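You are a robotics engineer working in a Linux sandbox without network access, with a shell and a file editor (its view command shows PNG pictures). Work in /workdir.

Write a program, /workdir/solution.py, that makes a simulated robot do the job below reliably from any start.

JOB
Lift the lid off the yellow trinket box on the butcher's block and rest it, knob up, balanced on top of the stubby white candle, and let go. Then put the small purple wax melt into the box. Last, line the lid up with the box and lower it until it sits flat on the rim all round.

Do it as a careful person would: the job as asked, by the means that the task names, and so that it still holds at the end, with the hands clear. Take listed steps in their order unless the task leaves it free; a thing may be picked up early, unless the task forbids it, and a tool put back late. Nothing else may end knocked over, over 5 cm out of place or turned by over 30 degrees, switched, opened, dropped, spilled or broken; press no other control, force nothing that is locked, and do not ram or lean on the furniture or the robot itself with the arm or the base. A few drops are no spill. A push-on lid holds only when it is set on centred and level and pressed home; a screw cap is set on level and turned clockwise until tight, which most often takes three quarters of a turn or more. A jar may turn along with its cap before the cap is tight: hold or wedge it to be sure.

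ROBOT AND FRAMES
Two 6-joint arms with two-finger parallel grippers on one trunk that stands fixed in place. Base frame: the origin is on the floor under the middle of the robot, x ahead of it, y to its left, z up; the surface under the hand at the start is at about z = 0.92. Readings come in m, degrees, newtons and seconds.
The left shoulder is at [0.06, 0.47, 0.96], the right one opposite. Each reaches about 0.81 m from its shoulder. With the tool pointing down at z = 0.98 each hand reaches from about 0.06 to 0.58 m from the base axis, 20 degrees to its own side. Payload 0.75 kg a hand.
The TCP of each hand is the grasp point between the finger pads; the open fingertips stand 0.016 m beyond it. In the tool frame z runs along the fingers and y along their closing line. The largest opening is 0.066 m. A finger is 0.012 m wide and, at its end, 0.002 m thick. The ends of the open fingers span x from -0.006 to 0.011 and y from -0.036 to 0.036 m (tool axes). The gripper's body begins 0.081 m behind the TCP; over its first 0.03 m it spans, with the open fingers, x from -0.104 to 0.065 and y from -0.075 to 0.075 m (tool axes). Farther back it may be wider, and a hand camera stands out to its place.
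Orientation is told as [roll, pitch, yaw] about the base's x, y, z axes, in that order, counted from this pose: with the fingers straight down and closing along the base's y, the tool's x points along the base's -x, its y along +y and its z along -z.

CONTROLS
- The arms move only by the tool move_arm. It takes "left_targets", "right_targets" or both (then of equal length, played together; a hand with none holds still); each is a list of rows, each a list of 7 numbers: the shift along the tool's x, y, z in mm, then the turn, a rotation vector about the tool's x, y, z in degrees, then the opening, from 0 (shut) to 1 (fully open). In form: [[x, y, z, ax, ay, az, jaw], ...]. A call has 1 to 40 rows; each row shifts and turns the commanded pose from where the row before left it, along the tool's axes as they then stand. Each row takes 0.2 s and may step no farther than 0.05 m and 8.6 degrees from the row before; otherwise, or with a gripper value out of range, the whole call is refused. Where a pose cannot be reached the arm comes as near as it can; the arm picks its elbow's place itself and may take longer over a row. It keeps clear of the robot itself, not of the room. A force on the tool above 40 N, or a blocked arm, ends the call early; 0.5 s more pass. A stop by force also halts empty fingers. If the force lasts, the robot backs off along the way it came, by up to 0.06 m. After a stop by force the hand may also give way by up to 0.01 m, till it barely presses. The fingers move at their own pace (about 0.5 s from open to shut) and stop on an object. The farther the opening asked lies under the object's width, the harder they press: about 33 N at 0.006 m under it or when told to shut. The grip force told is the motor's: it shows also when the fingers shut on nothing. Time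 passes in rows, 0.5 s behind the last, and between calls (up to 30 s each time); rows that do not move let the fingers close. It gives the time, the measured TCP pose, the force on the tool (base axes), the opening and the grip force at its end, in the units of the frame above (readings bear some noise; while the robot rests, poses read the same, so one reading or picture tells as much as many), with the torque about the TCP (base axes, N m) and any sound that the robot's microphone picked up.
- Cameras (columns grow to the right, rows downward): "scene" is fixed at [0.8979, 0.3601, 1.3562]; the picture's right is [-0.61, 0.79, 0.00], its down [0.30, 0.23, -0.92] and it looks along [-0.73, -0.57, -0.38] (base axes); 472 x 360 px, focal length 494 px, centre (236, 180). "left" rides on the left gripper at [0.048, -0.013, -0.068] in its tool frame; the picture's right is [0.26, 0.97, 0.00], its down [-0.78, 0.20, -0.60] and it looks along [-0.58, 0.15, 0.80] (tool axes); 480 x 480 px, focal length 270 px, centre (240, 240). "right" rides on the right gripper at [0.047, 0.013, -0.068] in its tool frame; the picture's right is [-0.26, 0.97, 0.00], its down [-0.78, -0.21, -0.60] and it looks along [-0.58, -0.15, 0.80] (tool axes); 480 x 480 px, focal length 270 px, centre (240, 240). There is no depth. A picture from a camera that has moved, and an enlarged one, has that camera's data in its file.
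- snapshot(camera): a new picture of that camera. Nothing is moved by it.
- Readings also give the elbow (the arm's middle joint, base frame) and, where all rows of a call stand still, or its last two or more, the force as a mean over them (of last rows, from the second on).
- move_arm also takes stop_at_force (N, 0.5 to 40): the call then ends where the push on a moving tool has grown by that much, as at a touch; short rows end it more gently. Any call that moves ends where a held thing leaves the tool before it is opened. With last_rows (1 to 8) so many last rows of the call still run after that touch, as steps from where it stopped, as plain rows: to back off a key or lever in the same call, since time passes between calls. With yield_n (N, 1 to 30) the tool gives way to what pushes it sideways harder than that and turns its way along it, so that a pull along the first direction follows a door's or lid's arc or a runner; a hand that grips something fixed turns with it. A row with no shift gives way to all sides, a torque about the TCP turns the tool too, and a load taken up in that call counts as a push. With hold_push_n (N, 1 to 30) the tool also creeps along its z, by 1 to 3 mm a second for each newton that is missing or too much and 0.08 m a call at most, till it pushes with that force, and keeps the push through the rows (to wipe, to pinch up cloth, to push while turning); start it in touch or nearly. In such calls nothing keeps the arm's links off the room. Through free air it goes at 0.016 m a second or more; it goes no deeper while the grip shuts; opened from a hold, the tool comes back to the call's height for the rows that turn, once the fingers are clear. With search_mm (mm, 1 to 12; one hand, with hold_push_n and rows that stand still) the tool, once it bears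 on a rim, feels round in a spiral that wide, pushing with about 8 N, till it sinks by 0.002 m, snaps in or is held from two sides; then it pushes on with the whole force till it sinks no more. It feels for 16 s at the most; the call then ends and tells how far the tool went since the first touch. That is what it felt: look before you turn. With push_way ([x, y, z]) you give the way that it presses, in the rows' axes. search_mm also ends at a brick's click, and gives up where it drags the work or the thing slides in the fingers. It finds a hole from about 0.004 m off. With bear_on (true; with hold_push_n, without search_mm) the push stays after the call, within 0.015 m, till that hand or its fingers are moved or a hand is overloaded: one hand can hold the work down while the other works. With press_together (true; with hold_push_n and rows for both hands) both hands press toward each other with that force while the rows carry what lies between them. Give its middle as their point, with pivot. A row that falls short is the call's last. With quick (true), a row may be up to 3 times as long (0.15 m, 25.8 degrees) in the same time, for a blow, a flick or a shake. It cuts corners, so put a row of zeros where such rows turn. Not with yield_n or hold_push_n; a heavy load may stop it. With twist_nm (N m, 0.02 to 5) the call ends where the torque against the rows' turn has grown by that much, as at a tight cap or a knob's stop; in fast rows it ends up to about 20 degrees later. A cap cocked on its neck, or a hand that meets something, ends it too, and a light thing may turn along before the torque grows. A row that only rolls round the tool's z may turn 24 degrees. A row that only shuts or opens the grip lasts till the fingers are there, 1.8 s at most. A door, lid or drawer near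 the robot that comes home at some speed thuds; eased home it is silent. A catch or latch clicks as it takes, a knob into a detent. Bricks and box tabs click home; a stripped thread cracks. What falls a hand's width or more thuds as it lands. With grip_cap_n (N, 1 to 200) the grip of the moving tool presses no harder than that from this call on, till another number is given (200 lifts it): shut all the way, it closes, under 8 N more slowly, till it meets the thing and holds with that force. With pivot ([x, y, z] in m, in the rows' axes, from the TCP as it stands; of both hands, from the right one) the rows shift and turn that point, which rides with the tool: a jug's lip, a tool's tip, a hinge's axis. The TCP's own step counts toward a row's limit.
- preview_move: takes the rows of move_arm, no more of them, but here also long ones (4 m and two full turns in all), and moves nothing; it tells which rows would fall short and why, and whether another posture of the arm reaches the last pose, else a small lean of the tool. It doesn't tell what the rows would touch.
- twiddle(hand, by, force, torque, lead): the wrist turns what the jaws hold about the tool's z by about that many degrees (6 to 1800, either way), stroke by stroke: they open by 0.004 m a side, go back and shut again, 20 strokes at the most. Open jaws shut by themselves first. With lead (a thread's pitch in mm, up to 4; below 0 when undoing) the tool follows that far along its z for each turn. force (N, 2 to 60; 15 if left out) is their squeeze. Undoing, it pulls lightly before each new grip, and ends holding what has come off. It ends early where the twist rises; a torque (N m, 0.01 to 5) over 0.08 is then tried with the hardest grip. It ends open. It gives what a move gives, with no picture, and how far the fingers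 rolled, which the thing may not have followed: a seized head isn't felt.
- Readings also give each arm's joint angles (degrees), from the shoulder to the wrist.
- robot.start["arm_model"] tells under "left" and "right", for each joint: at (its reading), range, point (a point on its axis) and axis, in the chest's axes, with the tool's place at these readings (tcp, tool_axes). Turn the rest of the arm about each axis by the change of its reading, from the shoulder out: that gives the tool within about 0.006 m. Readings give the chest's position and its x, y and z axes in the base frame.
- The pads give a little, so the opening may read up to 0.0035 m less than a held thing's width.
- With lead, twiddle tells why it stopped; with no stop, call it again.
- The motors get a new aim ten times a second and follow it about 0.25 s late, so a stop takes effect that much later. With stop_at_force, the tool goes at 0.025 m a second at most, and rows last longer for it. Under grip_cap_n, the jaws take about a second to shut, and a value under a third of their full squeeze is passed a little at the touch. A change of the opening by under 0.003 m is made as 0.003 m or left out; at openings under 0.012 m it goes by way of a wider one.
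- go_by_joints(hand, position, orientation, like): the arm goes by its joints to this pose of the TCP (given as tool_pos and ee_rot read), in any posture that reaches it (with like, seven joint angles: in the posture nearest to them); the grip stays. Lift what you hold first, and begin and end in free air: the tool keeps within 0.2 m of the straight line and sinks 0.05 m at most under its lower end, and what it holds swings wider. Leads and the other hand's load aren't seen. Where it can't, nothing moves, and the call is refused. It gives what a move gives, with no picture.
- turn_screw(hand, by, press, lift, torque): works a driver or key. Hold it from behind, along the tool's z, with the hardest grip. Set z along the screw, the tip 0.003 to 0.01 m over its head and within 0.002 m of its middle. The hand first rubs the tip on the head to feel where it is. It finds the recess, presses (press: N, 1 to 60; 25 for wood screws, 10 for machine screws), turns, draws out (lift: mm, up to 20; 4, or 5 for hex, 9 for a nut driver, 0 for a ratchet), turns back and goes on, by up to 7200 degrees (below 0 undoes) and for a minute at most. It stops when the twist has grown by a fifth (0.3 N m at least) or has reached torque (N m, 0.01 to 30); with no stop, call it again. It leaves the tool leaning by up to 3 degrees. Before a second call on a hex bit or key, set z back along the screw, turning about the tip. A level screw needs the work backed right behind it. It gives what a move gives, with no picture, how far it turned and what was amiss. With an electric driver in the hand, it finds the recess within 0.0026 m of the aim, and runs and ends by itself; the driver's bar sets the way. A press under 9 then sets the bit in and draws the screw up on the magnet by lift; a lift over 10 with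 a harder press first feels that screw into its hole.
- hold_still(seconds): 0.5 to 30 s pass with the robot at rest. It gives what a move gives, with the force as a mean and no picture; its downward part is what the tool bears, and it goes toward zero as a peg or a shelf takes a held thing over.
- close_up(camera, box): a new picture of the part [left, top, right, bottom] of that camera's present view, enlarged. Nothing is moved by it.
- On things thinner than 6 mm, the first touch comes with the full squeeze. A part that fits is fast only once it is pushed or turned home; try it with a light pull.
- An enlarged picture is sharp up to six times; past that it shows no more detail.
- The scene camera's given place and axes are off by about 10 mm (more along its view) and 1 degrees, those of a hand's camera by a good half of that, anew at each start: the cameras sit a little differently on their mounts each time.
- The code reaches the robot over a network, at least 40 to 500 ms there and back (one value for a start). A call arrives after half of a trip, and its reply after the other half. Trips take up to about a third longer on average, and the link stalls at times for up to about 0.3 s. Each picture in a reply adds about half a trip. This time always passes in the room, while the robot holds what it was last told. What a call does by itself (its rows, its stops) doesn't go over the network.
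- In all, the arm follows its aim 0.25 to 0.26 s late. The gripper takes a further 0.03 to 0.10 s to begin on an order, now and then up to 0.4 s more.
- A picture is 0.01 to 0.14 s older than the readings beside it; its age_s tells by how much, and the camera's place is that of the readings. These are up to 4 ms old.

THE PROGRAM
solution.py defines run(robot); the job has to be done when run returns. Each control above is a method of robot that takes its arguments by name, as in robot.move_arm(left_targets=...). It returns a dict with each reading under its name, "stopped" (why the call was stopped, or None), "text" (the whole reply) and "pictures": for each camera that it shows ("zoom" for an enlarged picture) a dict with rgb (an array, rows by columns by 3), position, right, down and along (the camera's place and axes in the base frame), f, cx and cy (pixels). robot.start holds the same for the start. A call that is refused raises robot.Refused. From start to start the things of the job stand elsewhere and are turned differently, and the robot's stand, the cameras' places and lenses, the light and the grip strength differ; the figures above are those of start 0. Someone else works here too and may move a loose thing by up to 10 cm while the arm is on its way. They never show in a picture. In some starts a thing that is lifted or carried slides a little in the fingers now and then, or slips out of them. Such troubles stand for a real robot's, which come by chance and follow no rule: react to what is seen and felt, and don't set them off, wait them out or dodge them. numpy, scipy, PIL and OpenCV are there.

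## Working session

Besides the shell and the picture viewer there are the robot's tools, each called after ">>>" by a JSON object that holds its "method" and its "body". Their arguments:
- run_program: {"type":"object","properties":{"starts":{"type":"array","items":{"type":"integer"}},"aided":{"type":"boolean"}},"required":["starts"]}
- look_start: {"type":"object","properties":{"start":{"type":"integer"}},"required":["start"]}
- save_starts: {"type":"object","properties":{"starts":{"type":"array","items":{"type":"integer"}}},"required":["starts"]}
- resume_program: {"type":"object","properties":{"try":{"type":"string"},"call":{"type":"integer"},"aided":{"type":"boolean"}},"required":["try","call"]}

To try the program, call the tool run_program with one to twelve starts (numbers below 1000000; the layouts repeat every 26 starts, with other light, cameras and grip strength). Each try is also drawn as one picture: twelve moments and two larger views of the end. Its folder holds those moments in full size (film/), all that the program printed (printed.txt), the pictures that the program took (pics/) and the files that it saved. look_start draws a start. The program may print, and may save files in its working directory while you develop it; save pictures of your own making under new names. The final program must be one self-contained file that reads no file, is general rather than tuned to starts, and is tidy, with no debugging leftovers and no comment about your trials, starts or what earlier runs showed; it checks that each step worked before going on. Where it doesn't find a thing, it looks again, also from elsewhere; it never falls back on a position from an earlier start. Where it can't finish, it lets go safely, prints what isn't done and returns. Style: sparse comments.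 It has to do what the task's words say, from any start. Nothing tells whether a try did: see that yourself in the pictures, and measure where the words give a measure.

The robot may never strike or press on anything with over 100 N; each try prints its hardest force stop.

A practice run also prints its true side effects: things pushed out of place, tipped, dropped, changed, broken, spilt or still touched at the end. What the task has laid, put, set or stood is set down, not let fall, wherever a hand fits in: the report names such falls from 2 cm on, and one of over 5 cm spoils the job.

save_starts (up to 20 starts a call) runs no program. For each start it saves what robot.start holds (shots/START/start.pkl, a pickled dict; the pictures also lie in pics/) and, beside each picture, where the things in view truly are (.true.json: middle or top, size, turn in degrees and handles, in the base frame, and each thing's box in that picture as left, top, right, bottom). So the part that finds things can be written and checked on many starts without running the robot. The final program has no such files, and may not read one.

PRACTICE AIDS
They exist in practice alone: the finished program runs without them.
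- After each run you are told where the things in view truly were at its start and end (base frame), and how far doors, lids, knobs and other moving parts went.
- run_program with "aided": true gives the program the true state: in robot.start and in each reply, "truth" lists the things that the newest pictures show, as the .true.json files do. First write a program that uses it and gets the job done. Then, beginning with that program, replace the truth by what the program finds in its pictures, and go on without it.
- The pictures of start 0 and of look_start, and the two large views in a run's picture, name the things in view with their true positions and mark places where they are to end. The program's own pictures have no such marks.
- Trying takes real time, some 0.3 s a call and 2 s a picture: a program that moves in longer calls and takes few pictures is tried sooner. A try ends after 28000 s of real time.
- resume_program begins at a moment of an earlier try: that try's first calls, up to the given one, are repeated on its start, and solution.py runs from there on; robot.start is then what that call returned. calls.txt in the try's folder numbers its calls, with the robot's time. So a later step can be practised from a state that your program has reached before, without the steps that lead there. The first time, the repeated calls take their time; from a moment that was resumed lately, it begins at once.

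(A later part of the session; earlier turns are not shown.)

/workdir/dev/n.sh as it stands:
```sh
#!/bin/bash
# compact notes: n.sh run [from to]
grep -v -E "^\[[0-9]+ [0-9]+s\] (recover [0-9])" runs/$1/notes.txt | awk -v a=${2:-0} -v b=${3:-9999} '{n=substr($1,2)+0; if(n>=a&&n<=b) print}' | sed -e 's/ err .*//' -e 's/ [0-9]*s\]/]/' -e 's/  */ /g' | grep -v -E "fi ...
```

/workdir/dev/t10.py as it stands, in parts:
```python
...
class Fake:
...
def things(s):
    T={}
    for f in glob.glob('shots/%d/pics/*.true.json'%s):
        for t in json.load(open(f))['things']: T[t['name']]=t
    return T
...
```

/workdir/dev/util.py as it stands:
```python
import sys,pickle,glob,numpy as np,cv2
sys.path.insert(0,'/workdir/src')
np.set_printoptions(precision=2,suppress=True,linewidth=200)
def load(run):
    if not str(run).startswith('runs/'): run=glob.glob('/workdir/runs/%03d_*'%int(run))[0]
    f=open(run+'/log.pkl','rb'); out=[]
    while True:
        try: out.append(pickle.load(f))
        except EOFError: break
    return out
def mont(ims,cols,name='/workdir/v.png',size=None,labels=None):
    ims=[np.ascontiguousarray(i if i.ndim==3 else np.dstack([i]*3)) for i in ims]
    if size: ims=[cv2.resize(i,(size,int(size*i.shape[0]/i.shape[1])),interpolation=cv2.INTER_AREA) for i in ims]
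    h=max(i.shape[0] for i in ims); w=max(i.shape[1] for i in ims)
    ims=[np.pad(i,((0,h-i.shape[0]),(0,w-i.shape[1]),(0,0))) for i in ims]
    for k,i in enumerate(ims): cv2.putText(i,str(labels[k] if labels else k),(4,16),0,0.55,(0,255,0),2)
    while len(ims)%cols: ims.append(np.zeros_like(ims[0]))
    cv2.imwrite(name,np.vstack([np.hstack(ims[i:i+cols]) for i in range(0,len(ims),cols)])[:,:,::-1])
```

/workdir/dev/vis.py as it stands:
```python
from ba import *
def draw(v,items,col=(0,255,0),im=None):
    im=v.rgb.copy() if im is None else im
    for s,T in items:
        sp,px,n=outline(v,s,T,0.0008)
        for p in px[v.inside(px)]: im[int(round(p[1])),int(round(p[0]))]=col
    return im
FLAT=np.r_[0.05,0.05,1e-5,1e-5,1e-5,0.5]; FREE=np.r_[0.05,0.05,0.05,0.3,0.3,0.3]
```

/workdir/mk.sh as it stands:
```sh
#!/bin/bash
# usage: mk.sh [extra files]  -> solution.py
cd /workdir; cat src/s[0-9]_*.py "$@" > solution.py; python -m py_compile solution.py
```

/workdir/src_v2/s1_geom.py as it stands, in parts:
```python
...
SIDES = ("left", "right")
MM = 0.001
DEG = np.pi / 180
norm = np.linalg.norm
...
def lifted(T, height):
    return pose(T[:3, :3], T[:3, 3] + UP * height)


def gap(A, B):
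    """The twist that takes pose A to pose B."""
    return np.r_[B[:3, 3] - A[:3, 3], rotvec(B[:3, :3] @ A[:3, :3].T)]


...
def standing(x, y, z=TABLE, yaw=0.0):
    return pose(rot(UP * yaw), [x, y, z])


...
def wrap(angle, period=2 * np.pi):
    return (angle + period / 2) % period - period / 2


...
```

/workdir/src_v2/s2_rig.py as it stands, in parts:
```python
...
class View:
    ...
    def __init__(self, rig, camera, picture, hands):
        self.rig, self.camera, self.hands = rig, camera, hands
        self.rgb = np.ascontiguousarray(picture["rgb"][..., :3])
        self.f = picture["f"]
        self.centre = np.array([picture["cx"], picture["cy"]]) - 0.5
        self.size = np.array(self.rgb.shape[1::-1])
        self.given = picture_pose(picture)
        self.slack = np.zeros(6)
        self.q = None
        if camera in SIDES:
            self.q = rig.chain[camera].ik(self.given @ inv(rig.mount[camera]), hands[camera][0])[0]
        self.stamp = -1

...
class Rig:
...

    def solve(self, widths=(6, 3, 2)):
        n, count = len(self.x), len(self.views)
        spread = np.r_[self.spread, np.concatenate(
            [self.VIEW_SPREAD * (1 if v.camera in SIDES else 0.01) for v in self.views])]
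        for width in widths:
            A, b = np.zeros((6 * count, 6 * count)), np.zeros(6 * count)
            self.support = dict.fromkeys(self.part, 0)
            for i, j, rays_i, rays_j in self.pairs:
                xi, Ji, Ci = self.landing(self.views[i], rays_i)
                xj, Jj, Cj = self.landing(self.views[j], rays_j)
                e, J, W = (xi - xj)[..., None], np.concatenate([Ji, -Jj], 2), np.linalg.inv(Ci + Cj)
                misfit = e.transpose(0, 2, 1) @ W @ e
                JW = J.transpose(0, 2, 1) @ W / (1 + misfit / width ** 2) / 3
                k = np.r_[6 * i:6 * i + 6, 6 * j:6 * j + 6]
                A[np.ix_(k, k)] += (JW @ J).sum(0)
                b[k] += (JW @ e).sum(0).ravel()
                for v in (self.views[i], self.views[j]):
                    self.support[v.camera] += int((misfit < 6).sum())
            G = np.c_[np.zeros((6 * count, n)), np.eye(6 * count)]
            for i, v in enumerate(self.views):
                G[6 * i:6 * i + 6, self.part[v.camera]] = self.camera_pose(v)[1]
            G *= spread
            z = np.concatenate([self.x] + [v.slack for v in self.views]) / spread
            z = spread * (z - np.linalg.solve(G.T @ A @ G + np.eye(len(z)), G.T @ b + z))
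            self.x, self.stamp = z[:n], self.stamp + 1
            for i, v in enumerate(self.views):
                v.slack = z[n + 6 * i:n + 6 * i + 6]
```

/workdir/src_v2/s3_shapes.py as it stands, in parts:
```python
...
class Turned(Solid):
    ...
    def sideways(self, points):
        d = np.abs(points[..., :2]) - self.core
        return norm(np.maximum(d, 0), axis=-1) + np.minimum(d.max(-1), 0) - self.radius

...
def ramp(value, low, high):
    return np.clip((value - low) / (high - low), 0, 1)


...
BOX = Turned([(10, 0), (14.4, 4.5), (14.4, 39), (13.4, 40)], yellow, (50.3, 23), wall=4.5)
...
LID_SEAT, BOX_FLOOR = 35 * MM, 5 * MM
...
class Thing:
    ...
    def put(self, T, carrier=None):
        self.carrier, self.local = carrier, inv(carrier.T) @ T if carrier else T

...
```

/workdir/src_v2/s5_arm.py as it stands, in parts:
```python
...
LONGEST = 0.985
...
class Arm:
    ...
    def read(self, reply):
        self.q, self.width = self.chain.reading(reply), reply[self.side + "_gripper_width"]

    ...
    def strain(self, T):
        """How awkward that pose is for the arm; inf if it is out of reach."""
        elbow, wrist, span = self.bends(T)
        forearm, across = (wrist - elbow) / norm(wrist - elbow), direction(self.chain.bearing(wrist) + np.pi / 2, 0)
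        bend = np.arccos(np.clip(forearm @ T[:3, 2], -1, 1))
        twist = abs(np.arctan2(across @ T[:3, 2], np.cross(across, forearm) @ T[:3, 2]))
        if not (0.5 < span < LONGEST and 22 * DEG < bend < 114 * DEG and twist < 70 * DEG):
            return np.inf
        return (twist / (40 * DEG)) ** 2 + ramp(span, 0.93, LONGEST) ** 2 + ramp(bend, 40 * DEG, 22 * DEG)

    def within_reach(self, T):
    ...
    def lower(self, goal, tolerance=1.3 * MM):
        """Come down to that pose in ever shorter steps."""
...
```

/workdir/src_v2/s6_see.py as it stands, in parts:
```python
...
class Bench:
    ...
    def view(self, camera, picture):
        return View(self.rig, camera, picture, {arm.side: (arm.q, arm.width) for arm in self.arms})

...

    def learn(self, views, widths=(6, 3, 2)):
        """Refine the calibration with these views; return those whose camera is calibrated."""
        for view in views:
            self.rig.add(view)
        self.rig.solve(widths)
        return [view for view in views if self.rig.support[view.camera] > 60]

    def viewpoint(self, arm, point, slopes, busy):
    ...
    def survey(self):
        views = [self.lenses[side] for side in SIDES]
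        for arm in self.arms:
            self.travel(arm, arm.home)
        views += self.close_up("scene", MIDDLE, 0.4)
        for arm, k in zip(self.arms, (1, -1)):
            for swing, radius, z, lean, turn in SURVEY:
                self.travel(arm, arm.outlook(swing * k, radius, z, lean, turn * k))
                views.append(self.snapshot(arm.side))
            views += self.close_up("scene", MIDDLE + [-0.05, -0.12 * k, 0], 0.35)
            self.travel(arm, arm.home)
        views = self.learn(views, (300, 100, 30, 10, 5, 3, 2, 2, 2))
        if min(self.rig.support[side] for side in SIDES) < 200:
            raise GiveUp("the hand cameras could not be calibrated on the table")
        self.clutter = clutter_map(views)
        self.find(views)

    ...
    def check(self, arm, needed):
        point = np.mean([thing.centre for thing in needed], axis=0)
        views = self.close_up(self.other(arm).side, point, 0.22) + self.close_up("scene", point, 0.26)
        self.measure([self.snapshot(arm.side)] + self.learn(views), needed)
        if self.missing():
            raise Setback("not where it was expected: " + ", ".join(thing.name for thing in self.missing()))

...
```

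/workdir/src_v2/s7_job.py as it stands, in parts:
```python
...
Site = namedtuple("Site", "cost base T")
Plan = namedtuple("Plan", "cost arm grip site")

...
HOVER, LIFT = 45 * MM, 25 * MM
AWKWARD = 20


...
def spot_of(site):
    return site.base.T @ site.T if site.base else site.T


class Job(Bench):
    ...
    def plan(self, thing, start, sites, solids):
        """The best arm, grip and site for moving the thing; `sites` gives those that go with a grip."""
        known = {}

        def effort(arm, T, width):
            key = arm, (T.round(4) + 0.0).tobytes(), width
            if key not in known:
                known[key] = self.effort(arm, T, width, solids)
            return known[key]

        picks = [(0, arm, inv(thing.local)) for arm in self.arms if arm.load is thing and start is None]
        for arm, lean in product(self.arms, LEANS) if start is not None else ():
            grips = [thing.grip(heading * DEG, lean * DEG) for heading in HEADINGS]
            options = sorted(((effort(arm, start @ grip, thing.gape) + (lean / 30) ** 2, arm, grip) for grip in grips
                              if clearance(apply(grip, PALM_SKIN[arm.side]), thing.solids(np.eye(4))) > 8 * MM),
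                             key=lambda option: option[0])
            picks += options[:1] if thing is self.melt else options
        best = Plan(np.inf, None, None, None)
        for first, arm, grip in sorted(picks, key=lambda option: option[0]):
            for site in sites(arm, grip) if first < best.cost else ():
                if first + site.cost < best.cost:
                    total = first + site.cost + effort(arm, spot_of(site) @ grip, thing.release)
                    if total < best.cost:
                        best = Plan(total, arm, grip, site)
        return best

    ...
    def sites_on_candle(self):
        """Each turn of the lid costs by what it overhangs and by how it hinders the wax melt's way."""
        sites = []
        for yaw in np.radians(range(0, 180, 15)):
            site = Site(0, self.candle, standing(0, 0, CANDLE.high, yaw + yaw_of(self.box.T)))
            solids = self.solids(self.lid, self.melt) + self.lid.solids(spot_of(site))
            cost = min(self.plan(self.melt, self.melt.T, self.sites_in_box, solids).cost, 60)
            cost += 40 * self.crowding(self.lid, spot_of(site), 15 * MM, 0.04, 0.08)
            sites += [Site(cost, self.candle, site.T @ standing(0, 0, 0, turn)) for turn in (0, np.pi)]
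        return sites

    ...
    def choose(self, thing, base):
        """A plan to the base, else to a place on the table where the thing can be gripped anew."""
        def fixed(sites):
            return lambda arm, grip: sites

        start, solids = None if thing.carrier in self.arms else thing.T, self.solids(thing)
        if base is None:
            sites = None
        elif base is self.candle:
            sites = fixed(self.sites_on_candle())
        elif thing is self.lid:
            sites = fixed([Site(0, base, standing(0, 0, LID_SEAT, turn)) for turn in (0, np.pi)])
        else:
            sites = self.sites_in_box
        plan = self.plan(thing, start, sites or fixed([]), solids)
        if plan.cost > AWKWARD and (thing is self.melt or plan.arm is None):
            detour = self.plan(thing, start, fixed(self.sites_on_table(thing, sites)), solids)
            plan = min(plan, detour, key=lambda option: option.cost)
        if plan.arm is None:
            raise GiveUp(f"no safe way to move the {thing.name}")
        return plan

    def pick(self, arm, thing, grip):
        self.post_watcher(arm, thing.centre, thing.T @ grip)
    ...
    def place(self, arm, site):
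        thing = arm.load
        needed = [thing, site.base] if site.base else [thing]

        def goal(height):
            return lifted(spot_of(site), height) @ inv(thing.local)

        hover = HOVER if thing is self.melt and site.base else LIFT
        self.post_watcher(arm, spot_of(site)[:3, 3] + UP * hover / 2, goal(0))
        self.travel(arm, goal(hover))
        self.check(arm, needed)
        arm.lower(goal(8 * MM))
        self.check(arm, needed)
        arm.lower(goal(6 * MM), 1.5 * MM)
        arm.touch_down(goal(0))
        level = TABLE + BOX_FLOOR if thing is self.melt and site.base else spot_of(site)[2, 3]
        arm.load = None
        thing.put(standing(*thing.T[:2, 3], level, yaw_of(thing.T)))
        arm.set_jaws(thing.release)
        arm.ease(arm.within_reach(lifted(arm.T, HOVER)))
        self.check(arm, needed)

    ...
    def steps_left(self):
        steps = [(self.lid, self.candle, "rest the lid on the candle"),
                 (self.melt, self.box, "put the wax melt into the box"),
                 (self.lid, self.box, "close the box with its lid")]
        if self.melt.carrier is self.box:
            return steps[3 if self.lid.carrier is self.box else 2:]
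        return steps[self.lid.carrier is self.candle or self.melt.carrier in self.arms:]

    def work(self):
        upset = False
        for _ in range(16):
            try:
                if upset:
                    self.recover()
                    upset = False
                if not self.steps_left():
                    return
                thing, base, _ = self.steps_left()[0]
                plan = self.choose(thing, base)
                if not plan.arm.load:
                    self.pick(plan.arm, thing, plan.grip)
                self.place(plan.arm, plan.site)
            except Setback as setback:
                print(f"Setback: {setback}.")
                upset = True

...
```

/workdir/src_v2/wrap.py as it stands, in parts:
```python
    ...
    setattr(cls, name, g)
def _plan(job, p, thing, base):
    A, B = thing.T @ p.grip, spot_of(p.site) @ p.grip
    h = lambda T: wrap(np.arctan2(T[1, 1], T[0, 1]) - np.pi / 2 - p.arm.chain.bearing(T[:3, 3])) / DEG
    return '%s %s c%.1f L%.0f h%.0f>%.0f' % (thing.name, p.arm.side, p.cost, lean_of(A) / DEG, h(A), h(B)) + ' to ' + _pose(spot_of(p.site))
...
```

```bash
cd /workdir && dev/n.sh 013_start18 40 66; echo; dev/n.sh 013_start3 112 135; echo; dev/n.sh 013_start20 90 115; python dev/replay.py runs/013_start18 50 56 65
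```

```text
[40] lower 0.0s off (-0.8 -0.6 0.2)(-0.0 0.0 0.0)
[41] fit lid q 0.76 cov 11 n1 (488.5 87.0 955.1) yaw 0.4 tilt 0.1 d (-0.3 0.1 -0.0) (0.0 0.1 0.1)
[43] set_jaws 0.0s left to 0: 16.6 at (486.8 87.0 995.7)
[44] pick 0.9s width 16.6
[50] fit box q 0.50 cov 22 n3 (488.2 86.2 920.0) yaw 0.3 tilt 0.0 d (-0.8 -0.2 -0.0) (0.0 0.0 0.2)
[50] fit candle q 0.94 cov 61 n3 (490.1 203.6 920.0) yaw -0.0 tilt 0.0 d (0.0 0.1 0.0) (0.0 0.0 0.0)
[50] fit lid* q 0.79 cov 16 n3 (485.2 198.2 1026.6) yaw -15.2 tilt 10.2 d (-3.1 -4.1 -1.4) (-7.8 6.1 0.2)
[53] lower 0.0s off (-0.5 -0.1 1.3)(-0.1 -0.1 0.3)
[56] fit candle q 0.93 cov 50 n3 (490.0 203.5 920.0) yaw -0.0 tilt 0.0 d (-0.1 -0.1 0.0) (0.0 0.0 0.0)
[56] fit lid* q 0.79 cov 20 n3 (488.3 201.7 1013.5) yaw -14.7 tilt 4.0 d (-1.3 -1.6 -0.5) (-2.9 2.6 0.0)
[57] lower 0.0s off (-0.7 0.2 1.3)(-0.2 -0.0 -0.3)
[59] touch_down 0.0s off (-0.6 -0.6 0.5)(0.0 -0.4 -0.3)
[61] set_jaws 0.0s left to 36: 36.2 at (486.1 201.8 1047.9)
[65] fit box q 0.74 cov 20 n3 (488.0 86.2 920.0) yaw 0.3 tilt 0.0 d (-1.0 -0.1 -0.0) (0.0 -0.0 0.2)
[65] fit candle q 0.94 cov 44 n3 (489.9 203.5 920.0) yaw -0.0 tilt 0.0 d (-0.1 -0.0 0.0) (0.0 0.0 0.0)
[65] fit lid q 0.87 cov 42 n3 (489.5 203.1 1005.2) yaw -15.2 tilt 0.5 d (-0.2 0.2 0.2) (0.2 -0.4 0.0)
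[65] place 2.8s RESULT lid on candle (-0.4 -0.3 85.2) yaw -15.2 tilt 0.5
[65] choose 0.5s wax melt left c4.9 L5 h-30>-37 to (483.3 87.5 927.9) yaw 10.1 tilt 10.0

[112] lower 0.0s off (-0.3 -0.4 -0.9)(-0.2 0.1 -0.0)
[113] fit lid q 0.89 cov 26 n1 (440.8 -6.9 1005.5) yaw -0.3 tilt 0.3 d (-0.6 -0.4 0.2) (0.3 -0.2 0.1)
[115] set_jaws 0.0s right to 0: 16.8 at (439.3 -8.9 1045.6)
[116] pick 1.6s width 16.8
[121] fit box q 0.90 cov 73 n3 (539.8 -120.1 920.0) yaw -0.0 tilt 0.0 d (-0.1 -0.4 0.0) (0.0 -0.0 0.4)
[121] fit candle q 0.73 cov 11 n3 (442.1 -6.0 920.0) yaw -0.0 tilt 0.0 d (0.2 -0.0 0.0) (0.0 0.0 0.0)
[121] fit lid* q 0.86 cov 45 n3 (538.8 -118.4 973.5) yaw -0.5 tilt 3.9 d (-0.9 2.2 -4.2) (3.1 1.9 -0.1)
[123] lower 0.0s off (-0.3 0.6 1.2)(0.2 -0.1 0.1)
[126] fit box q 0.92 cov 69 n3 (539.6 -119.9 920.0) yaw 0.1 tilt 0.0 d (-0.2 0.1 0.0) (0.0 -0.0 0.1)
[126] fit candle q 0.77 cov 12 n3 (442.0 -6.2 920.0) yaw -0.0 tilt 0.0 d (0.1 -0.2 0.0) (0.0 0.0 0.0)
[126] fit lid* q 0.93 cov 45 n3 (539.3 -119.1 964.3) yaw 0.0 tilt 0.1 d (-0.2 0.3 0.1) (-0.1 0.1 -0.0)
[127] lower 0.0s off (-0.3 0.6 -0.4)(-0.1 0.1 -0.0)
[128] touch_down 0.0s off (1.2 0.9 -0.1)(0.2 -0.4 0.1)
[130] set_jaws 0.0s right to 36: 35.7 at (538.7 -121.0 999.6)
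[134] fit box q 0.87 cov 53 n3 (539.6 -120.6 920.0) yaw 1.0 tilt 0.0 d (0.0 -0.7 0.0) (0.0 0.0 0.9)
[134] fit candle q 0.75 cov 13 n3 (442.1 -5.9 920.0) yaw -0.0 tilt 0.0 d (0.2 -0.0 0.0) (0.0 0.0 0.0)
[134] fit lid q 0.93 cov 81 n3 (540.9 -118.8 955.3) yaw 0.4 tilt 0.3 d (-0.2 0.0 0.3) (0.3 -0.1 0.3)
[134] place 4.4s RESULT lid on box (1.3 1.8 35.3) yaw -0.5 tilt 0.3; wax melt on box (5.6 9.5 5.0) yaw 20.1 tilt 0.0

[91] set_jaws 0.0s left to 0: 32.5 at (313.3 -81.5 941.6)
[92] pick 1.0s width 32.5
[98] fit box q 0.93 cov 70 n3 (534.7 82.0 920.0) yaw 0.3 tilt 0.0 d (-0.2 -0.1 0.0) (-0.0 -0.0 0.1)
[98] fit wax melt* q 0.68 cov 37 n3 (550.7 75.7 973.2) yaw -10.0 tilt 9.1 d (1.5 -0.4 0.1) (0.0 0.0 0.0)
[101] lower 0.0s off (-0.2 -0.1 -0.3)(0.1 -0.2 0.1)
[104] fit box q 0.89 cov 75 n3 (534.7 82.1 920.0) yaw 0.2 tilt 0.0 d (0.0 0.1 -0.0) (-0.0 0.0 -0.1)
[104] fit wax melt* q 0.33 cov 31 n3 (550.6 76.5 935.9) yaw -10.0 tilt 10.2 d (1.8 0.6 0.3) (0.0 0.0 0.0)
[105] lower 0.0s off (0.0 1.2 0.9)(0.0 0.1 0.1)
[108] touch_down 0.0s off (0.9 0.2 2.5)(-0.3 -0.2 0.1)
[110] set_jaws 0.0s left to 41: 41.2 at (543.7 77.5 951.6)
[114] fit box q 0.85 cov 82 n3 (534.6 82.1 920.0) yaw 0.4 tilt 0.0 d (-0.1 -0.0 0.0) (-0.0 -0.0 0.1)
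[114] fit wax melt q 0.80 cov 23 n3 (549.7 75.5 924.9) yaw -10.0 tilt 0.0 d (-0.2 -0.6 -0.1) (0.0 0.0 0.0)
[114] place 4.2s RESULT lid on candle (-0.9 -0.7 85.3) yaw 30.1 tilt 0.3; wax melt on box (15.0 -6.6 4.9) yaw -10.4 tilt 0.0
[114] choose 0.3s lid left c2.6 L30 h21>-5 to (534.6 82.1 955.0) yaw 0.4 tilt 0.0
```

View /workdir/v.png

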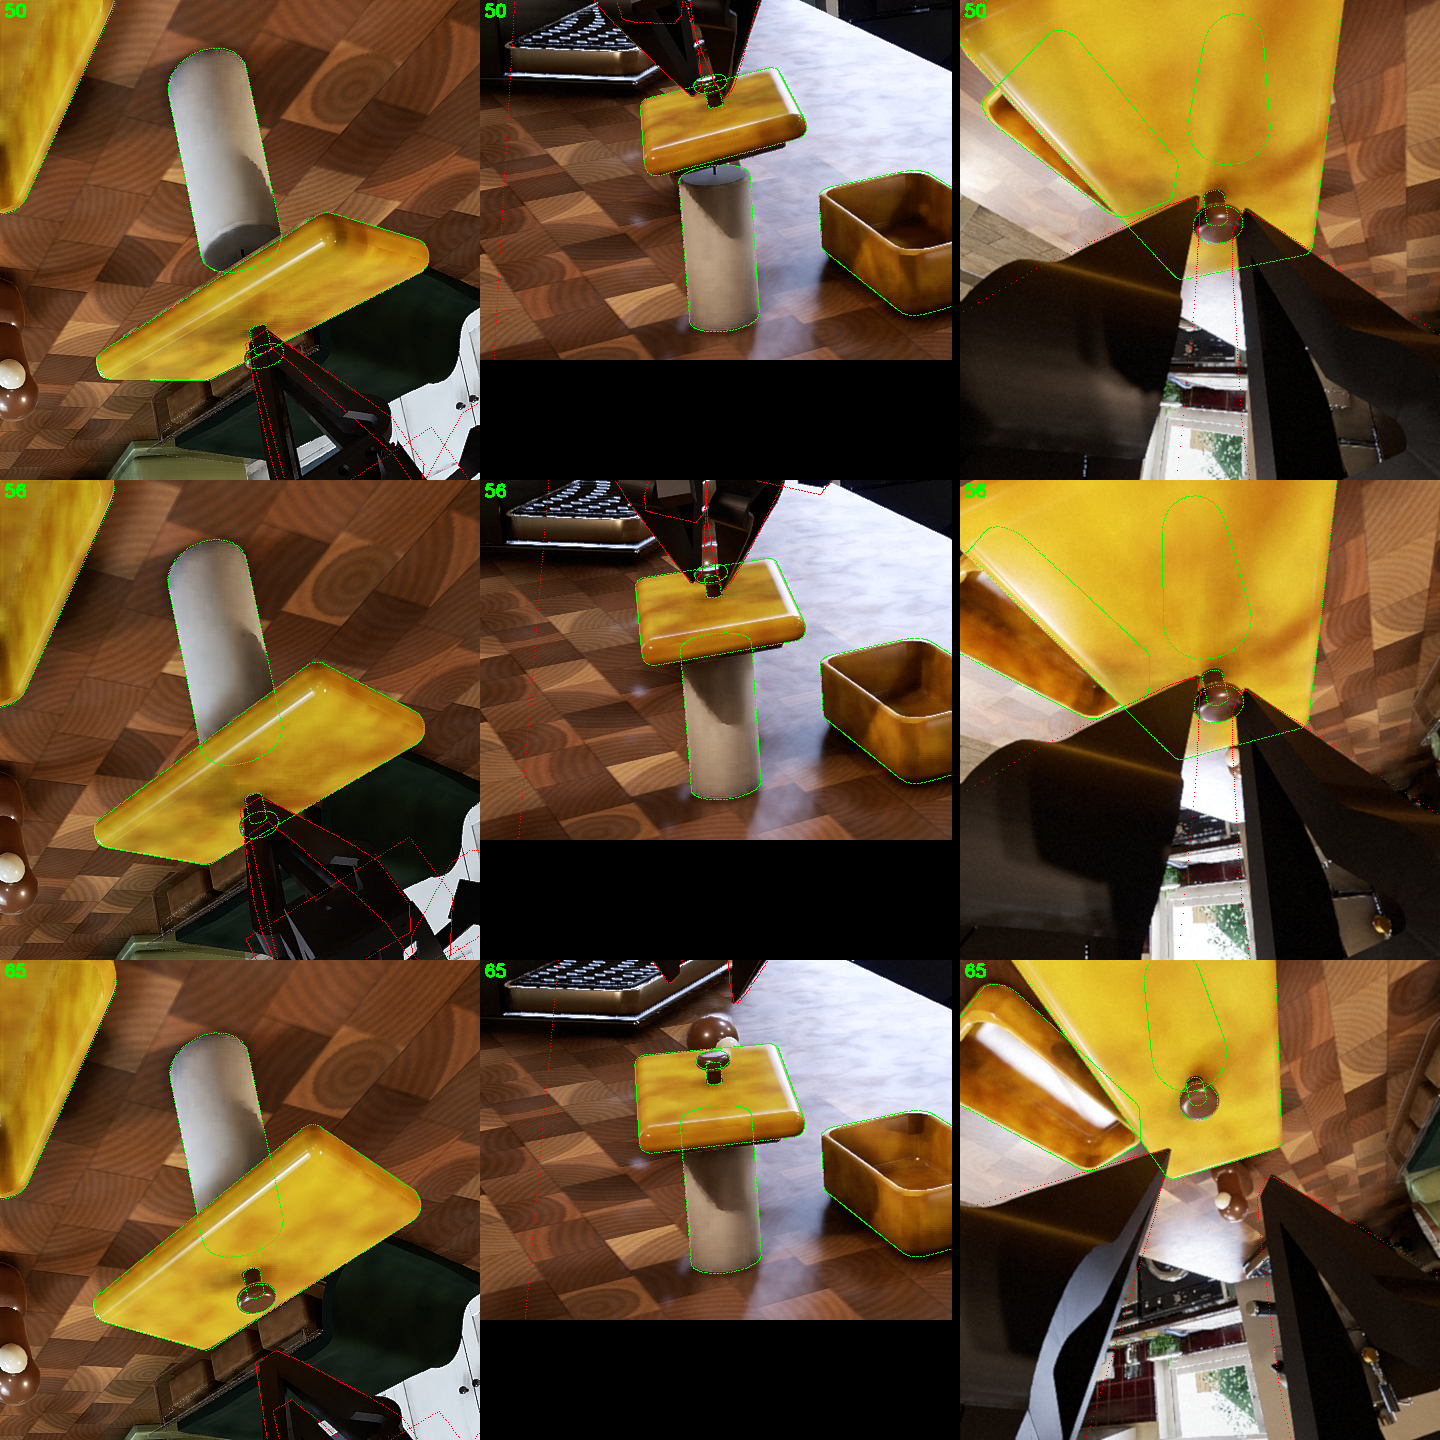

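```bash
cd /workdir && cat dev/t10.py && cat dev/ba.py | head -30
```

```text
from vis import *
import json
class Fake:
    def __init__(s,st): s.start=st
def things(s):
    T={}
    for f in glob.glob('shots/%d/pics/*.true.json'%s):
        for t in json.load(open(f))['things']: T[t['name']]=t
    return T
def desc(job,thing,p):
    if p.arm is None: return 'NONE'
    A,B=thing.T@p.grip,spot_of(p.site)@p.grip
    h=lambda T:(np.arctan2(T[1,1],T[0,1])-np.pi/2-p.arm.chain.bearing(T[:3,3]))/DEG
    S=job.solids(thing)
    cl=lambda T,w,bx=False:clearance(np.vstack([apply(T,finger_points(w)),apply(T,PALM_SKIN[p.arm.side])]),[x for x in S if (x[0] is BOX)==bx])/MM
    return '%s c%.1f L%.0f h%.0f>%.0f yaw%.0f room %.0f/%.0f box%.0f t%.0f z%.0f%s'%(p.arm.side[0],p.cost,np.arccos(-A[2,2])/DEG,h(A),h(B),wrap(yaw_of(spot_of(p.site)),np.pi)/DEG,cl(A,thing.gape),cl(B,thing.release),cl(B,thing.release,True),tilt_of(spot_of(p.site))/DEG,(spot_of(p.site)[2,3]-TABLE)/MM,'' if p.site.base else ' TABLE')
if __name__=='__main__':
  for s in range(26):
    T={**things(s+26 if s<14 else s),**things(s)}
    job=Job(Fake(pickle.load(open('shots/%d/start.pkl'%s,'rb')))); job.clutter=np.zeros((550,350),np.float32)
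    try: b,c,m=[T[n]['centre'][:2] for n in('yellow trinket box','stubby candle','lavender wax melt')]
    except KeyError: print(s,'incomplete'); continue
    d=np.array([float(a) for a in sys.argv[1:3]] or [0,0])*MM; job.box.put(standing(*(b+d))); job.lid.put(lifted(job.box.T,LID_SEAT)); job.candle.put(standing(*(c+d))); job.melt.put(standing(*(m+d)))
    t=time.time(); out=[]
    for th,base in ((job.lid,job.candle),(job.melt,job.box),(job.lid,job.box)):
        try: p=job.choose(th,base)
        except GiveUp: out.append('GIVEUP'); break
        out.append(desc(job,th,p)); th.put(spot_of(p.site) if th is job.lid else standing(*spot_of(p.site)[:2,3]))
    print(s,'%.1fs'%(time.time()-t),' | '.join([o[:18] if k!=1 else o for k,o in enumerate(out)]),flush=True)
from util import *
import time
for _f in sorted(glob.glob('/workdir/src/s[0-9]_*.py')): exec(compile(open(_f).read(),_f,'exec'))
def hands_of(r): return {s:(np.radians(r[s+'_joint angles'])[JOINTS], r[s+'_gripper_width']) for s in SIDES}
def truth(L):
    T={}
    for n,k,r in L[::-1]:
        for t in r.get('truth',[]): T[t['name']]=t
    return T
def build(run,use=lambda v:True):
    L=load(run); st=L[0][2]; rig=Rig(st); h=hands_of(st); V=[]
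    for n,k,r in L:
        if 'left_joint angles' in r: h=hands_of(r)
        for c,p in r['pictures'].items():
            v=View(rig,k['camera'] if c=='zoom' else c,p,h); v.zoom=c=='zoom'; v.truth=r.get('truth'); V.append(v)
    for v in V:
        if (v.zoom==(v.camera=='scene')) and use(v): rig.add(v)
    rig.solve((300,100,30,10,5,3,2,2,2))
    return rig,V,L
if __name__=='__main__':
    for run in sorted(glob.glob('runs/007_*')):
        t=time.time(); rig,V,L=build(run)
        print(run,'%.1fs'%(time.time()-t),rig.support,'slack',np.std([v.slack for v in rig.views],0)/([MM]*3+[DEG]*3))
        for s in SIDES:
            x=rig.x[rig.part[s]]; print('  ',x[:6]/DEG,x[6:9]/MM,x[9:12]/DEG,x[12:15]/MM,x[15:18]/DEG,x[18:]/DEG)
        x=rig.x[-6:]; print('   scene',x[:3]/MM,x[3:]/DEG)
        rig.sift=rig.matcher=None
        pickle.dump((rig,V,truth(L)),open('dev/'+run[5:]+'.pkl','wb'))
def cached(s): return pickle.load(open('/workdir/dev/007_start%d.pkl'%s,'rb'))
STARTS=[0,1,5,7,10,12,15,17,18,19,24,25]
```

```bash
cd /workdir && python - <<'E'
import re
def sub(path,a,b):
    s=open(path).read(); assert s.count(a)==1,(path,a,s.count(a)); open(path,'w').write(s.replace(a,b))
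sub('src/s2_rig.py',"""        self.slack = np.zeros(6)
        self.q = None
""","""        self.slack, self.support = np.zeros(6), 0
        self.q = None
""")
sub('src/s2_rig.py',"""            self.support = dict.fromkeys(self.part, 0)
""","""            for v in self.views:
                v.support = 0
""")
sub('src/s2_rig.py',"""                    self.support[v.camera] += int((misfit < 6).sum())
""","""                    v.support += int((misfit < 6).sum())
""")
sub('src/s2_rig.py',"""    def solve(self, widths=(6, 3, 2)):
""","""    def support(self, camera):
        \"\"\"How many matches agree with that camera's calibration.\"\"\"
        return sum(view.support for view in self.views if view.camera == camera)

    def solve(self, widths):
""")
sub('src/s6_see.py','''    def learn(self, views, widths=(6, 3, 2)):
        """Refine the calibration with these views; return those whose camera is calibrated."""''','''    def learn(self, views, widths=(15, 6, 3, 2)):
        """Refine the calibration with these views; return those whose pose it vouches for."""''')
sub('src/s6_see.py',"""        return [view for view in views if self.rig.support[view.camera] > 60]
""","""        return [view for view in views if (view.support if view.camera in SIDES else self.rig.support("scene")) > 25]
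""")
sub('src/s6_see.py',"self.rig.support[side] for side","self.rig.support(side) for side")
sub('src/s5_arm.py',"""        return (twist / (40 * DEG)) ** 2 + ramp(span, 0.93, LONGEST) ** 2 + ramp(bend, 40 * DEG, 22 * DEG)
""","""        return ((twist / (40 * DEG)) ** 2 + ramp(span, 0.93, LONGEST) ** 2 + 2 * ramp(span, 0.66, 0.5)
                + ramp(bend, 40 * DEG, 22 * DEG))
""")
sub('src/s7_job.py',"""        arm.lower(goal(8 * MM))
        self.check(arm, needed)
        arm.lower(goal(6 * MM), 1.5 * MM)
""","""        for _ in range(4):
            aim = goal(8 * MM)
            arm.lower(aim)
            self.check(arm, needed)
            change = gap(aim, goal(8 * MM))
            if norm(change[:3]) < 2.5 * MM and norm(change[3:]) < 2 * DEG:
                break
        arm.lower(goal(6 * MM), 1.5 * MM)
""")
E
cat > dev/t22.py <<'E'
from t10 import *
rng=np.random.default_rng(int(sys.argv[1]))
for s in range(int(sys.argv[1]),26,2):
    T={**things(s+26 if s<14 else s),**things(s)}
    job=Job(Fake(pickle.load(open('shots/%d/start.pkl'%s,'rb')))); job.clutter=np.zeros((550,350),np.float32)
    b,c,m=[np.array(T[n]['centre'][:2]) for n in('yellow trinket box','stubby candle','lavender wax melt')]
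    job.box.put(standing(*b)); job.lid.put(lifted(job.box.T,LID_SEAT)); job.candle.put(standing(*c)); job.melt.put(standing(*m))
    p=job.choose(job.lid,job.candle); job.lid.put(spot_of(p.site)); out=[]
    for k in range(14):
        a=rng.uniform(0,2*np.pi); q=m+rng.uniform(0.05,0.1)*np.array([np.cos(a),np.sin(a)])
        db=BOX.sideways(np.r_[q-b,0])-0.0175; dc=norm(q-c)-0.019-0.0175
        if q[0]<0.31 or min(db,dc)<0.008: continue
        job.melt.put(standing(*q))
        try:
            p=job.choose(job.melt,job.box); r='c%.0f'%p.cost+('' if p.site.base else 'T')
        except GiveUp: r='GIVEUP'
        out.append(r if r[0]=='c' and p.cost<15 and p.site.base else '[%s box%.0f can%.0f]'%(r,db*1000,dc*1000))
    print(s,' '.join(out),flush=True)
E
(python dev/t22.py 0 > /tmp/a.txt 2>&1 & python dev/t22.py 1 > /tmp/b.txt 2>&1; wait); cat /tmp/a.txt /tmp/b.txt
```

```text
0 c3 c5 c3 c3 c3 c3 c3 [GIVEUP box140 can24] c4 c3
2 c5 c5 c4 c5 c5 c6 c5
4 c3 c3 c3 c3 c3 c3 c4
6 c4 c4 [c11T box27 can236] c6 c4 c5 c4 c4 c4
8 c6 c6 c6 c6 c6 c6 c6 c6 c6 c6 c6 c6 c6 c6
10 c2 c2 c2 c2 c2 c2 c2 c2 c2
12 c3 c4 c3 c3 c1 c2
14 c3 c3 c2 c3 c3 c2 c3 c2 c4 c5 c3 c2
16 c3 c2 c3 c10 [GIVEUP box25 can43] c3 c3
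18 c7 c6 c7 c7 c9 c5 c12 c9 c9
20 c4 [c10T box166 can314] [c10T box193 can339] c4 c6 c4 c4 c4 c6 [c10T box236 can361] [c10T box176 can324] [c10T box107 can259] c6 c5
22 c3 c2 c2 c3 c2 c2 c3 c2 c4
24 c3 c3 c3 c3 c3 c3 c3 c3 c3
1 c2 c2 c2 c2 c2 c2 c2 c2
3 [GIVEUP box108 can31] c6 c3 [GIVEUP box101 can31] c8 c4
5 [c13T box209 can347] [c13T box191 can330] c8 [c13T box202 can342] c8 [c13T box236 can375] c9 [c13T box182 can321] [c13T box224 can362] [c20 box236 can378] [c13T box219 can361]
7 c6 c6 c3 c6 c4 c3 c5 c6 c6 c6 c6 c3
9 c3 c4 c4 c5 c3 c3 c3 c5 c10 c5
11 c5 c6 c5 c6 c5 c11 c6 c6 c6 c6
13 c7 c6 c4 c6 c6 c7 c6 c6 c6 c6 c4 c6
15 c6 c6 c6 c6 c6 c6 c7 c5 c4 c5 c6
17 c7 c7 c7 c7 c7 c7 c7 c7 c7 c7 c6
19 c2 c2 c2 c2 c2 c2 c2 c2 c2
21 c1 c2 c5 c7 c3 c2 [c13T box24 can231] c2 c1 c3 c1 c1 c4
23 c2 c2 c2 c2 c2 c2
25 c10 c10 [GIVEUP box53 can21] [GIVEUP box68 can41] [GIVEUP box69 can18] c14 [GIVEUP box55 can28] c11 c11 c11 c11
```

```bash
cd /workdir && python - <<'E'
def sub(path,a,b):
    s=open(path).read(); assert s.count(a)==1,(path,a,s.count(a)); open(path,'w').write(s.replace(a,b))
p='src/s7_job.py'
sub(p,"""Plan = namedtuple("Plan", "cost arm grip site")""","""Plan = namedtuple("Plan", "cost thing arm grip site")""")
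sub(p,"AWKWARD = 20\n","AWKWARD, BLOCKED = 20, 100\n")
sub(p,"best = Plan(np.inf, None, None, None)","best = Plan(np.inf, thing, None, None, None)")
sub(p,"best = Plan(total, arm, grip, site)","best = Plan(total, thing, arm, grip, site)")
sub(p,"solids).cost, 60)","solids).cost, BLOCKED)")
sub(p,"""            plan = min(plan, detour, key=lambda option: option.cost)
        if plan.arm is None:
""","""            plan = min(plan, detour, key=lambda option: option.cost)
        if plan.arm is None and thing is self.melt and start is not None:
            turned = self.choose(self.lid, self.candle)
            plan = turned if turned.cost < BLOCKED else plan
        if plan.arm is None:
""")
sub(p,'''        """A plan to the base, else to a place on the table where the thing can be gripped anew."""''',
'''        """A plan to the base, else by way of a place on the table, else to turn the lid out of the way."""''')
sub(p,"""                thing, base, _ = self.steps_left()[0]
                plan = self.choose(thing, base)
                if not plan.arm.load:
                    self.pick(plan.arm, thing, plan.grip)
""","""                plan = self.choose(*self.steps_left()[0][:2])
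                if not plan.arm.load:
                    self.pick(plan.arm, plan.thing, plan.grip)
""")
sub('src/wrap.py',"def _plan(job, p, thing, base):\n","def _plan(job, p, thing, base):\n    thing = p.thing\n")
sub('dev/t22.py',"+('' if p.site.base else 'T')","+('' if p.site.base else 'T')+('L' if p.thing is job.lid else '')")
sub('dev/t22.py',"and p.site.base else","and p.site.base and p.thing is job.melt else")
E
./mk.sh src/wrap.py; (python dev/t22.py 0 > /tmp/a.txt 2>&1 & python dev/t22.py 1 > /tmp/b.txt 2>&1; wait); cat /tmp/a.txt /tmp/b.txt | grep -E "GIVE|L|Err"
```

```text
0 c3 c5 c3 c3 c3 c3 c3 [c11L box140 can24] c4 c3
16 c3 c2 c3 c10 [c13L box25 can43] c3 c3
3 [c12L box108 can31] c6 c3 [c12L box101 can31] c8 c4
25 c10 c10 [GIVEUP box53 can21] [c28L box68 can41] [GIVEUP box69 can18] c14 [GIVEUP box55 can28] c11 c11 c11 c11
```

>>> {"method": "run_program", "body": {"starts": [40,41,42,43,44,45,46,47,48,49,50,51]}}

```text
start 40: the program ran to its end; ended at 785 s after 411 calls; force stops 0; side effects: trinket lid is still touched; picture: runs/014_start40/film.png
truly, at the start (base frame, m): trinket box lid middle [0.54, 0.13, 0.972], turned 0.0 degrees; stubby candle middle [0.449, 0.364, 0.962], turned 13.0 degrees; lavender wax melt middle [0.355, -0.038, 0.927], turned 26.0 degrees; yellow trinket box middle [0.54, 0.13, 0.94], turned 0.0 degrees
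truly, at the end (base frame, m): trinket box lid middle [0.276, 0.257, 1.144], turned -15.0 degrees; stubby candle middle [0.449, 0.364, 0.962], turned 13.0 degrees; lavender wax melt middle [0.355, -0.038, 0.927], turned 26.0 degrees; yellow trinket box middle [0.54, 0.13, 0.94], turned 0.0 degrees
truly, parts that move: left block drawer slides from 0 (shut) to 343 (open) mm: 0 at the start, 0 to 0 on the way, 0 at the end
Setback: not where it was expected: candle.
Setback: not where it was expected: candle.
Setback: not where it was expected: candle.
Setback: not where it was expected: candle.
Setback: not where it was expected: candle.
Setback: not where it was expected: candle.
Setback: not where it was expected: candle.
Setback: not where it was expected: candle.
Setback: not where it was expected: candle.
Setback: not where it was expected: candle.
Setback: not where it was expected: candle.
Setback: not where it was expected: candle.
Setback: not where it was expected: candle.
Setback: not where it was expected: candle.
Setback: not where it was expected: candle.
Setback: not where it was expected: candle.
Not done: rest the lid on the candle; put the wax melt into the box; close the box with its lid

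start 41: the program ran to its end; ended at 224 s after 141 calls; force stops 0; side effects: none; picture: runs/014_start41/film.png
truly, at the start (base frame, m): trinket box lid middle [0.49, 0.03, 0.972], turned 0.0 degrees; stubby candle middle [0.479, 0.264, 0.962], turned 98.0 degrees; lavender wax melt middle [0.478, -0.081, 0.927], turned 106.0 degrees; yellow trinket box middle [0.49, 0.03, 0.94], turned 0.0 degrees; dog figurine middle [0.684, 0.09, 0.966], turned 0.0 degrees
truly, at the end (base frame, m): trinket box lid middle [0.49, 0.028, 0.972], turned 0.0 degrees; stubby candle middle [0.479, 0.264, 0.963], turned 98.0 degrees; yellow trinket box middle [0.49, 0.03, 0.94], turned 0.0 degrees
truly, parts that move: left block drawer slides from 0 (shut) to 343 (open) mm: 0 at the start, 0 to 0 on the way, 0 at the end
Done.

start 42: the program ran to its end; ended at 206 s after 132 calls; force stops 0; side effects: none; picture: runs/014_start42/film.png
truly, at the start (base frame, m): trinket box lid middle [0.49, 0.08, 0.972], turned 0.0 degrees; stubby candle middle [0.387, 0.191, 0.962], turned -79.0 degrees; lavender wax melt middle [0.343, 0.022, 0.927], turned 54.0 degrees; yellow trinket box middle [0.49, 0.08, 0.94], turned 0.0 degrees
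truly, at the end (base frame, m): trinket box lid middle [0.49, 0.079, 0.972], turned 0.0 degrees; stubby candle middle [0.387, 0.191, 0.963], turned -79.0 degrees; yellow trinket box middle [0.49, 0.08, 0.94], turned 0.0 degrees
truly, parts that move: left block drawer slides from 0 (shut) to 343 (open) mm: 0 at the start, 0 to 0 on the way, 0 at the end
Done.

start 43: the program ran to its end; ended at 220 s after 147 calls; force stops 0; side effects: none; picture: runs/014_start43/film.png
truly, at the start (base frame, m): trinket box lid middle [0.49, 0.03, 0.972], turned 0.0 degrees; stubby candle middle [0.592, 0.109, 0.962], turned 180.0 degrees; lavender wax melt middle [0.346, -0.131, 0.927], turned -101.0 degrees; yellow trinket box middle [0.49, 0.03, 0.94], turned 0.0 degrees
truly, at the end (base frame, m): trinket box lid middle [0.49, 0.03, 0.972], turned 1.0 degrees; stubby candle middle [0.592, 0.109, 0.963], turned 180.0 degrees; yellow trinket box middle [0.49, 0.03, 0.94], turned 0.0 degrees
truly, parts that move: left block drawer slides from 0 (shut) to 343 (open) mm: 0 at the start, 0 to 0 on the way, 0 at the end; espresso mode dial turns from 0 (shut) to 120 (open) degrees: 0 at the start, 0 to 0 on the way, 0 at the end; group lock lever turns from 0 (shut) to 80 (open) degrees: 0.3 at the start, 0.3 to 0.3 on the way, 0.3 at the end
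Setback: not where it was expected: wax melt.
Done.

start 44: the program ran to its end; ended at 238 s after 152 calls; force stops 0; side effects: none; picture: runs/014_start44/film.png
truly, at the start (base frame, m): trinket box lid middle [0.49, 0.08, 0.972], turned 0.0 degrees; stubby candle middle [0.492, 0.197, 0.962], turned 78.0 degrees; lavender wax melt middle [0.316, 0.018, 0.927], turned -142.0 degrees; yellow trinket box middle [0.49, 0.08, 0.94], turned 0.0 degrees; dog figurine middle [0.684, 0.14, 0.966], turned 0.0 degrees
truly, at the end (base frame, m): trinket box lid middle [0.487, 0.079, 0.972], turned 0.0 degrees; stubby candle middle [0.492, 0.197, 0.963], turned 78.0 degrees; yellow trinket box middle [0.488, 0.08, 0.94], turned 0.0 degrees
truly, parts that move: left block drawer slides from 0 (shut) to 343 (open) mm: 0 at the start, 0 to 0 on the way, 0 at the end
Setback: not where it was expected: wax melt.
Done.

start 45: the program ran to its end; ended at 216 s after 141 calls; force stops 0; side effects: none; picture: runs/014_start45/film.png
truly, at the start (base frame, m): trinket box lid middle [0.49, 0.08, 0.972], turned 0.0 degrees; stubby candle middle [0.576, 0.229, 0.962], turned 32.0 degrees; lavender wax melt middle [0.311, 0.118, 0.927], turned -114.0 degrees; yellow trinket box middle [0.49, 0.08, 0.94], turned 0.0 degrees
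truly, at the end (base frame, m): trinket box lid middle [0.49, 0.08, 0.972], turned 0.0 degrees; stubby candle middle [0.576, 0.229, 0.963], turned 32.0 degrees; yellow trinket box middle [0.49, 0.08, 0.94], turned 0.0 degrees
truly, parts that move: left block drawer slides from 0 (shut) to 343 (open) mm: 0 at the start, 0 to 0 on the way, 0 at the end; scale cradle slides from -3 (shut) to 18 (open) mm: 0 at the start, 0 to 0 on the way, 0 at the end; espresso mode dial turns from 0 (shut) to 120 (open) degrees: 0 at the start, 0 to 0 on the way, 0 at the end
Done.

start 46: the program ran to its end; ended at 200 s after 133 calls; force stops 0; side effects: none; picture: runs/014_start46/film.png
truly, at the start (base frame, m): trinket box lid middle [0.54, 0.08, 0.972], turned 0.0 degrees; stubby candle middle [0.435, 0.207, 0.962], turned -35.0 degrees; lavender wax melt middle [0.415, -0.103, 0.927], turned 9.0 degrees; yellow trinket box middle [0.54, 0.08, 0.94], turned 0.0 degrees
truly, at the end (base frame, m): trinket box lid middle [0.542, 0.081, 0.972], turned 0.0 degrees; stubby candle middle [0.435, 0.207, 0.963], turned -35.0 degrees; yellow trinket box middle [0.54, 0.08, 0.94], turned 0.0 degrees
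truly, parts that move: left block drawer slides from 0 (shut) to 343 (open) mm: 0 at the start, 0 to 0 on the way, 0 at the end
Done.

start 47: the program ran to its end; ended at 197 s after 135 calls; force stops 0; side effects: none; picture: runs/014_start47/film.png
truly, at the start (base frame, m): trinket box lid middle [0.49, 0.13, 0.972], turned 0.0 degrees; stubby candle middle [0.523, 0.319, 0.962], turned -84.0 degrees; lavender wax melt middle [0.44, 0.012, 0.927], turned 162.0 degrees; yellow trinket box middle [0.49, 0.13, 0.94], turned 0.0 degrees
truly, at the end (base frame, m): trinket box lid middle [0.49, 0.129, 0.972], turned 0.0 degrees; stubby candle middle [0.523, 0.319, 0.963], turned -84.0 degrees; yellow trinket box middle [0.49, 0.13, 0.94], turned 0.0 degrees
truly, parts that move: left block drawer slides from 0 (shut) to 343 (open) mm: 0 at the start, 0 to 0 on the way, 0 at the end
Done.

start 48: the program ran to its end; ended at 257 s after 189 calls; force stops 11, the hardest at 40 N; side effects: none; picture: runs/014_start48/film.png
truly, at the start (base frame, m): trinket box lid middle [0.49, -0.07, 0.972], turned 0.0 degrees; stubby candle middle [0.434, 0.092, 0.962], turned 112.0 degrees; lavender wax melt middle [0.343, -0.08, 0.927], turned 130.0 degrees; yellow trinket box middle [0.49, -0.07, 0.94], turned 0.0 degrees; dog figurine middle [0.684, -0.01, 0.966], turned 0.0 degrees
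truly, at the end (base frame, m): trinket box lid middle [0.49, -0.07, 0.972], turned 0.0 degrees; stubby candle middle [0.434, 0.092, 0.963], turned 112.0 degrees; yellow trinket box middle [0.49, -0.07, 0.94], turned 0.0 degrees
Setback: the left arm stopped: stopped in row 15 (left hand): the force on the tool passed its limit at 40 N (the readings are from after the stop); the commanded pose is now the measured one.
Setback: the left arm stopped: stopped in row 6 (left hand): the force on the tool passed its limit at 40 N (the readings are from after the stop); the commanded pose is now the measured one.
Setback: the left arm stopped: stopped in row 6 (left hand): the force on the tool passed its limit at 40 N (the readings are from after the stop); the commanded pose is now the measured one.
Setback: the left arm stopped: stopped in row 3 (left hand): the force on the tool passed its limit at 40 N (the readings are from after the stop); the commanded pose is now the measured one.
Setback: the left arm stopped: stopped in row 6 (left hand): the force on the tool passed its limit at 40 N (the readings are from after the stop); the commanded pose is now the measured one.
Setback: the left arm stopped: stopped in row 3 (left hand): the force on the tool passed its limit at 40 N (the readings are from after the stop); the commanded pose is now the measured one.
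Setback: the left arm stopped: stopped in row 6 (left hand): the force on the tool passed its limit at 40 N (the readings are from after the stop); the commanded pose is now the measured one.
Setback: the left arm stopped: stopped in row 6 (left hand): the force on the tool passed its limit at 40 N (the readings are from after the stop); the commanded pose is now the measured one.
Setback: the left arm stopped: stopped in row 6 (left hand): the force on the tool passed its limit at 40 N (the readings are from after the stop); the commanded pose is now the measured one.
Setback: the left arm stopped: stopped in row 6 (left hand): the force on the tool passed its limit at 40 N (the readings are from after the stop); the commanded pose is now the measured one.
Setback: the left arm stopped: stopped in row 5 (left hand): the force on the tool passed its limit at 40 N (the readings are from after the stop); the commanded pose is now the measured one.
Done.

start 49: the program ran to its end; ended at 221 s after 150 calls; force stops 0; side effects: none; picture: runs/014_start49/film.png
truly, at the start (base frame, m): trinket box lid middle [0.49, -0.07, 0.972], turned 0.0 degrees; stubby candle middle [0.432, 0.207, 0.962], turned -97.0 degrees; lavender wax melt middle [0.511, -0.148, 0.927], turned 169.0 degrees; yellow trinket box middle [0.49, -0.07, 0.94], turned 0.0 degrees
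truly, at the end (base frame, m): trinket box lid middle [0.489, -0.071, 0.972], turned 0.0 degrees; stubby candle middle [0.432, 0.207, 0.963], turned -98.0 degrees; yellow trinket box middle [0.49, -0.07, 0.94], turned 0.0 degrees
Done.

start 50: the program ran to its end; ended at 217 s after 138 calls; force stops 0; side effects: none; picture: runs/014_start50/film.png
truly, at the start (base frame, m): trinket box lid middle [0.54, -0.12, 0.972], turned 0.0 degrees; stubby candle middle [0.475, 0.056, 0.962], turned -37.0 degrees; lavender wax melt middle [0.338, -0.128, 0.927], turned -140.0 degrees; yellow trinket box middle [0.54, -0.12, 0.94], turned 0.0 degrees
truly, at the end (base frame, m): trinket box lid middle [0.54, -0.121, 0.972], turned 0.0 degrees; stubby candle middle [0.475, 0.056, 0.963], turned -37.0 degrees; yellow trinket box middle [0.54, -0.12, 0.94], turned 0.0 degrees
Done.

start 51: the program ran to its end; ended at 224 s after 143 calls; force stops 0; side effects: none; picture: runs/014_start51/film.png
truly, at the start (base frame, m): trinket box lid middle [0.54, 0.08, 0.972], turned 0.0 degrees; stubby candle middle [0.427, 0.149, 0.962], turned 108.0 degrees; lavender wax melt middle [0.369, 0.023, 0.927], turned 54.0 degrees; yellow trinket box middle [0.54, 0.08, 0.94], turned 0.0 degrees
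truly, at the end (base frame, m): trinket box lid middle [0.542, 0.079, 0.972], turned 0.0 degrees; stubby candle middle [0.427, 0.149, 0.963], turned 108.0 degrees; yellow trinket box middle [0.54, 0.08, 0.94], turned 0.0 degrees
truly, parts that move: left block drawer slides from 0 (shut) to 343 (open) mm: 0 at the start, 0 to 0 on the way, 0 at the end
Done.
```

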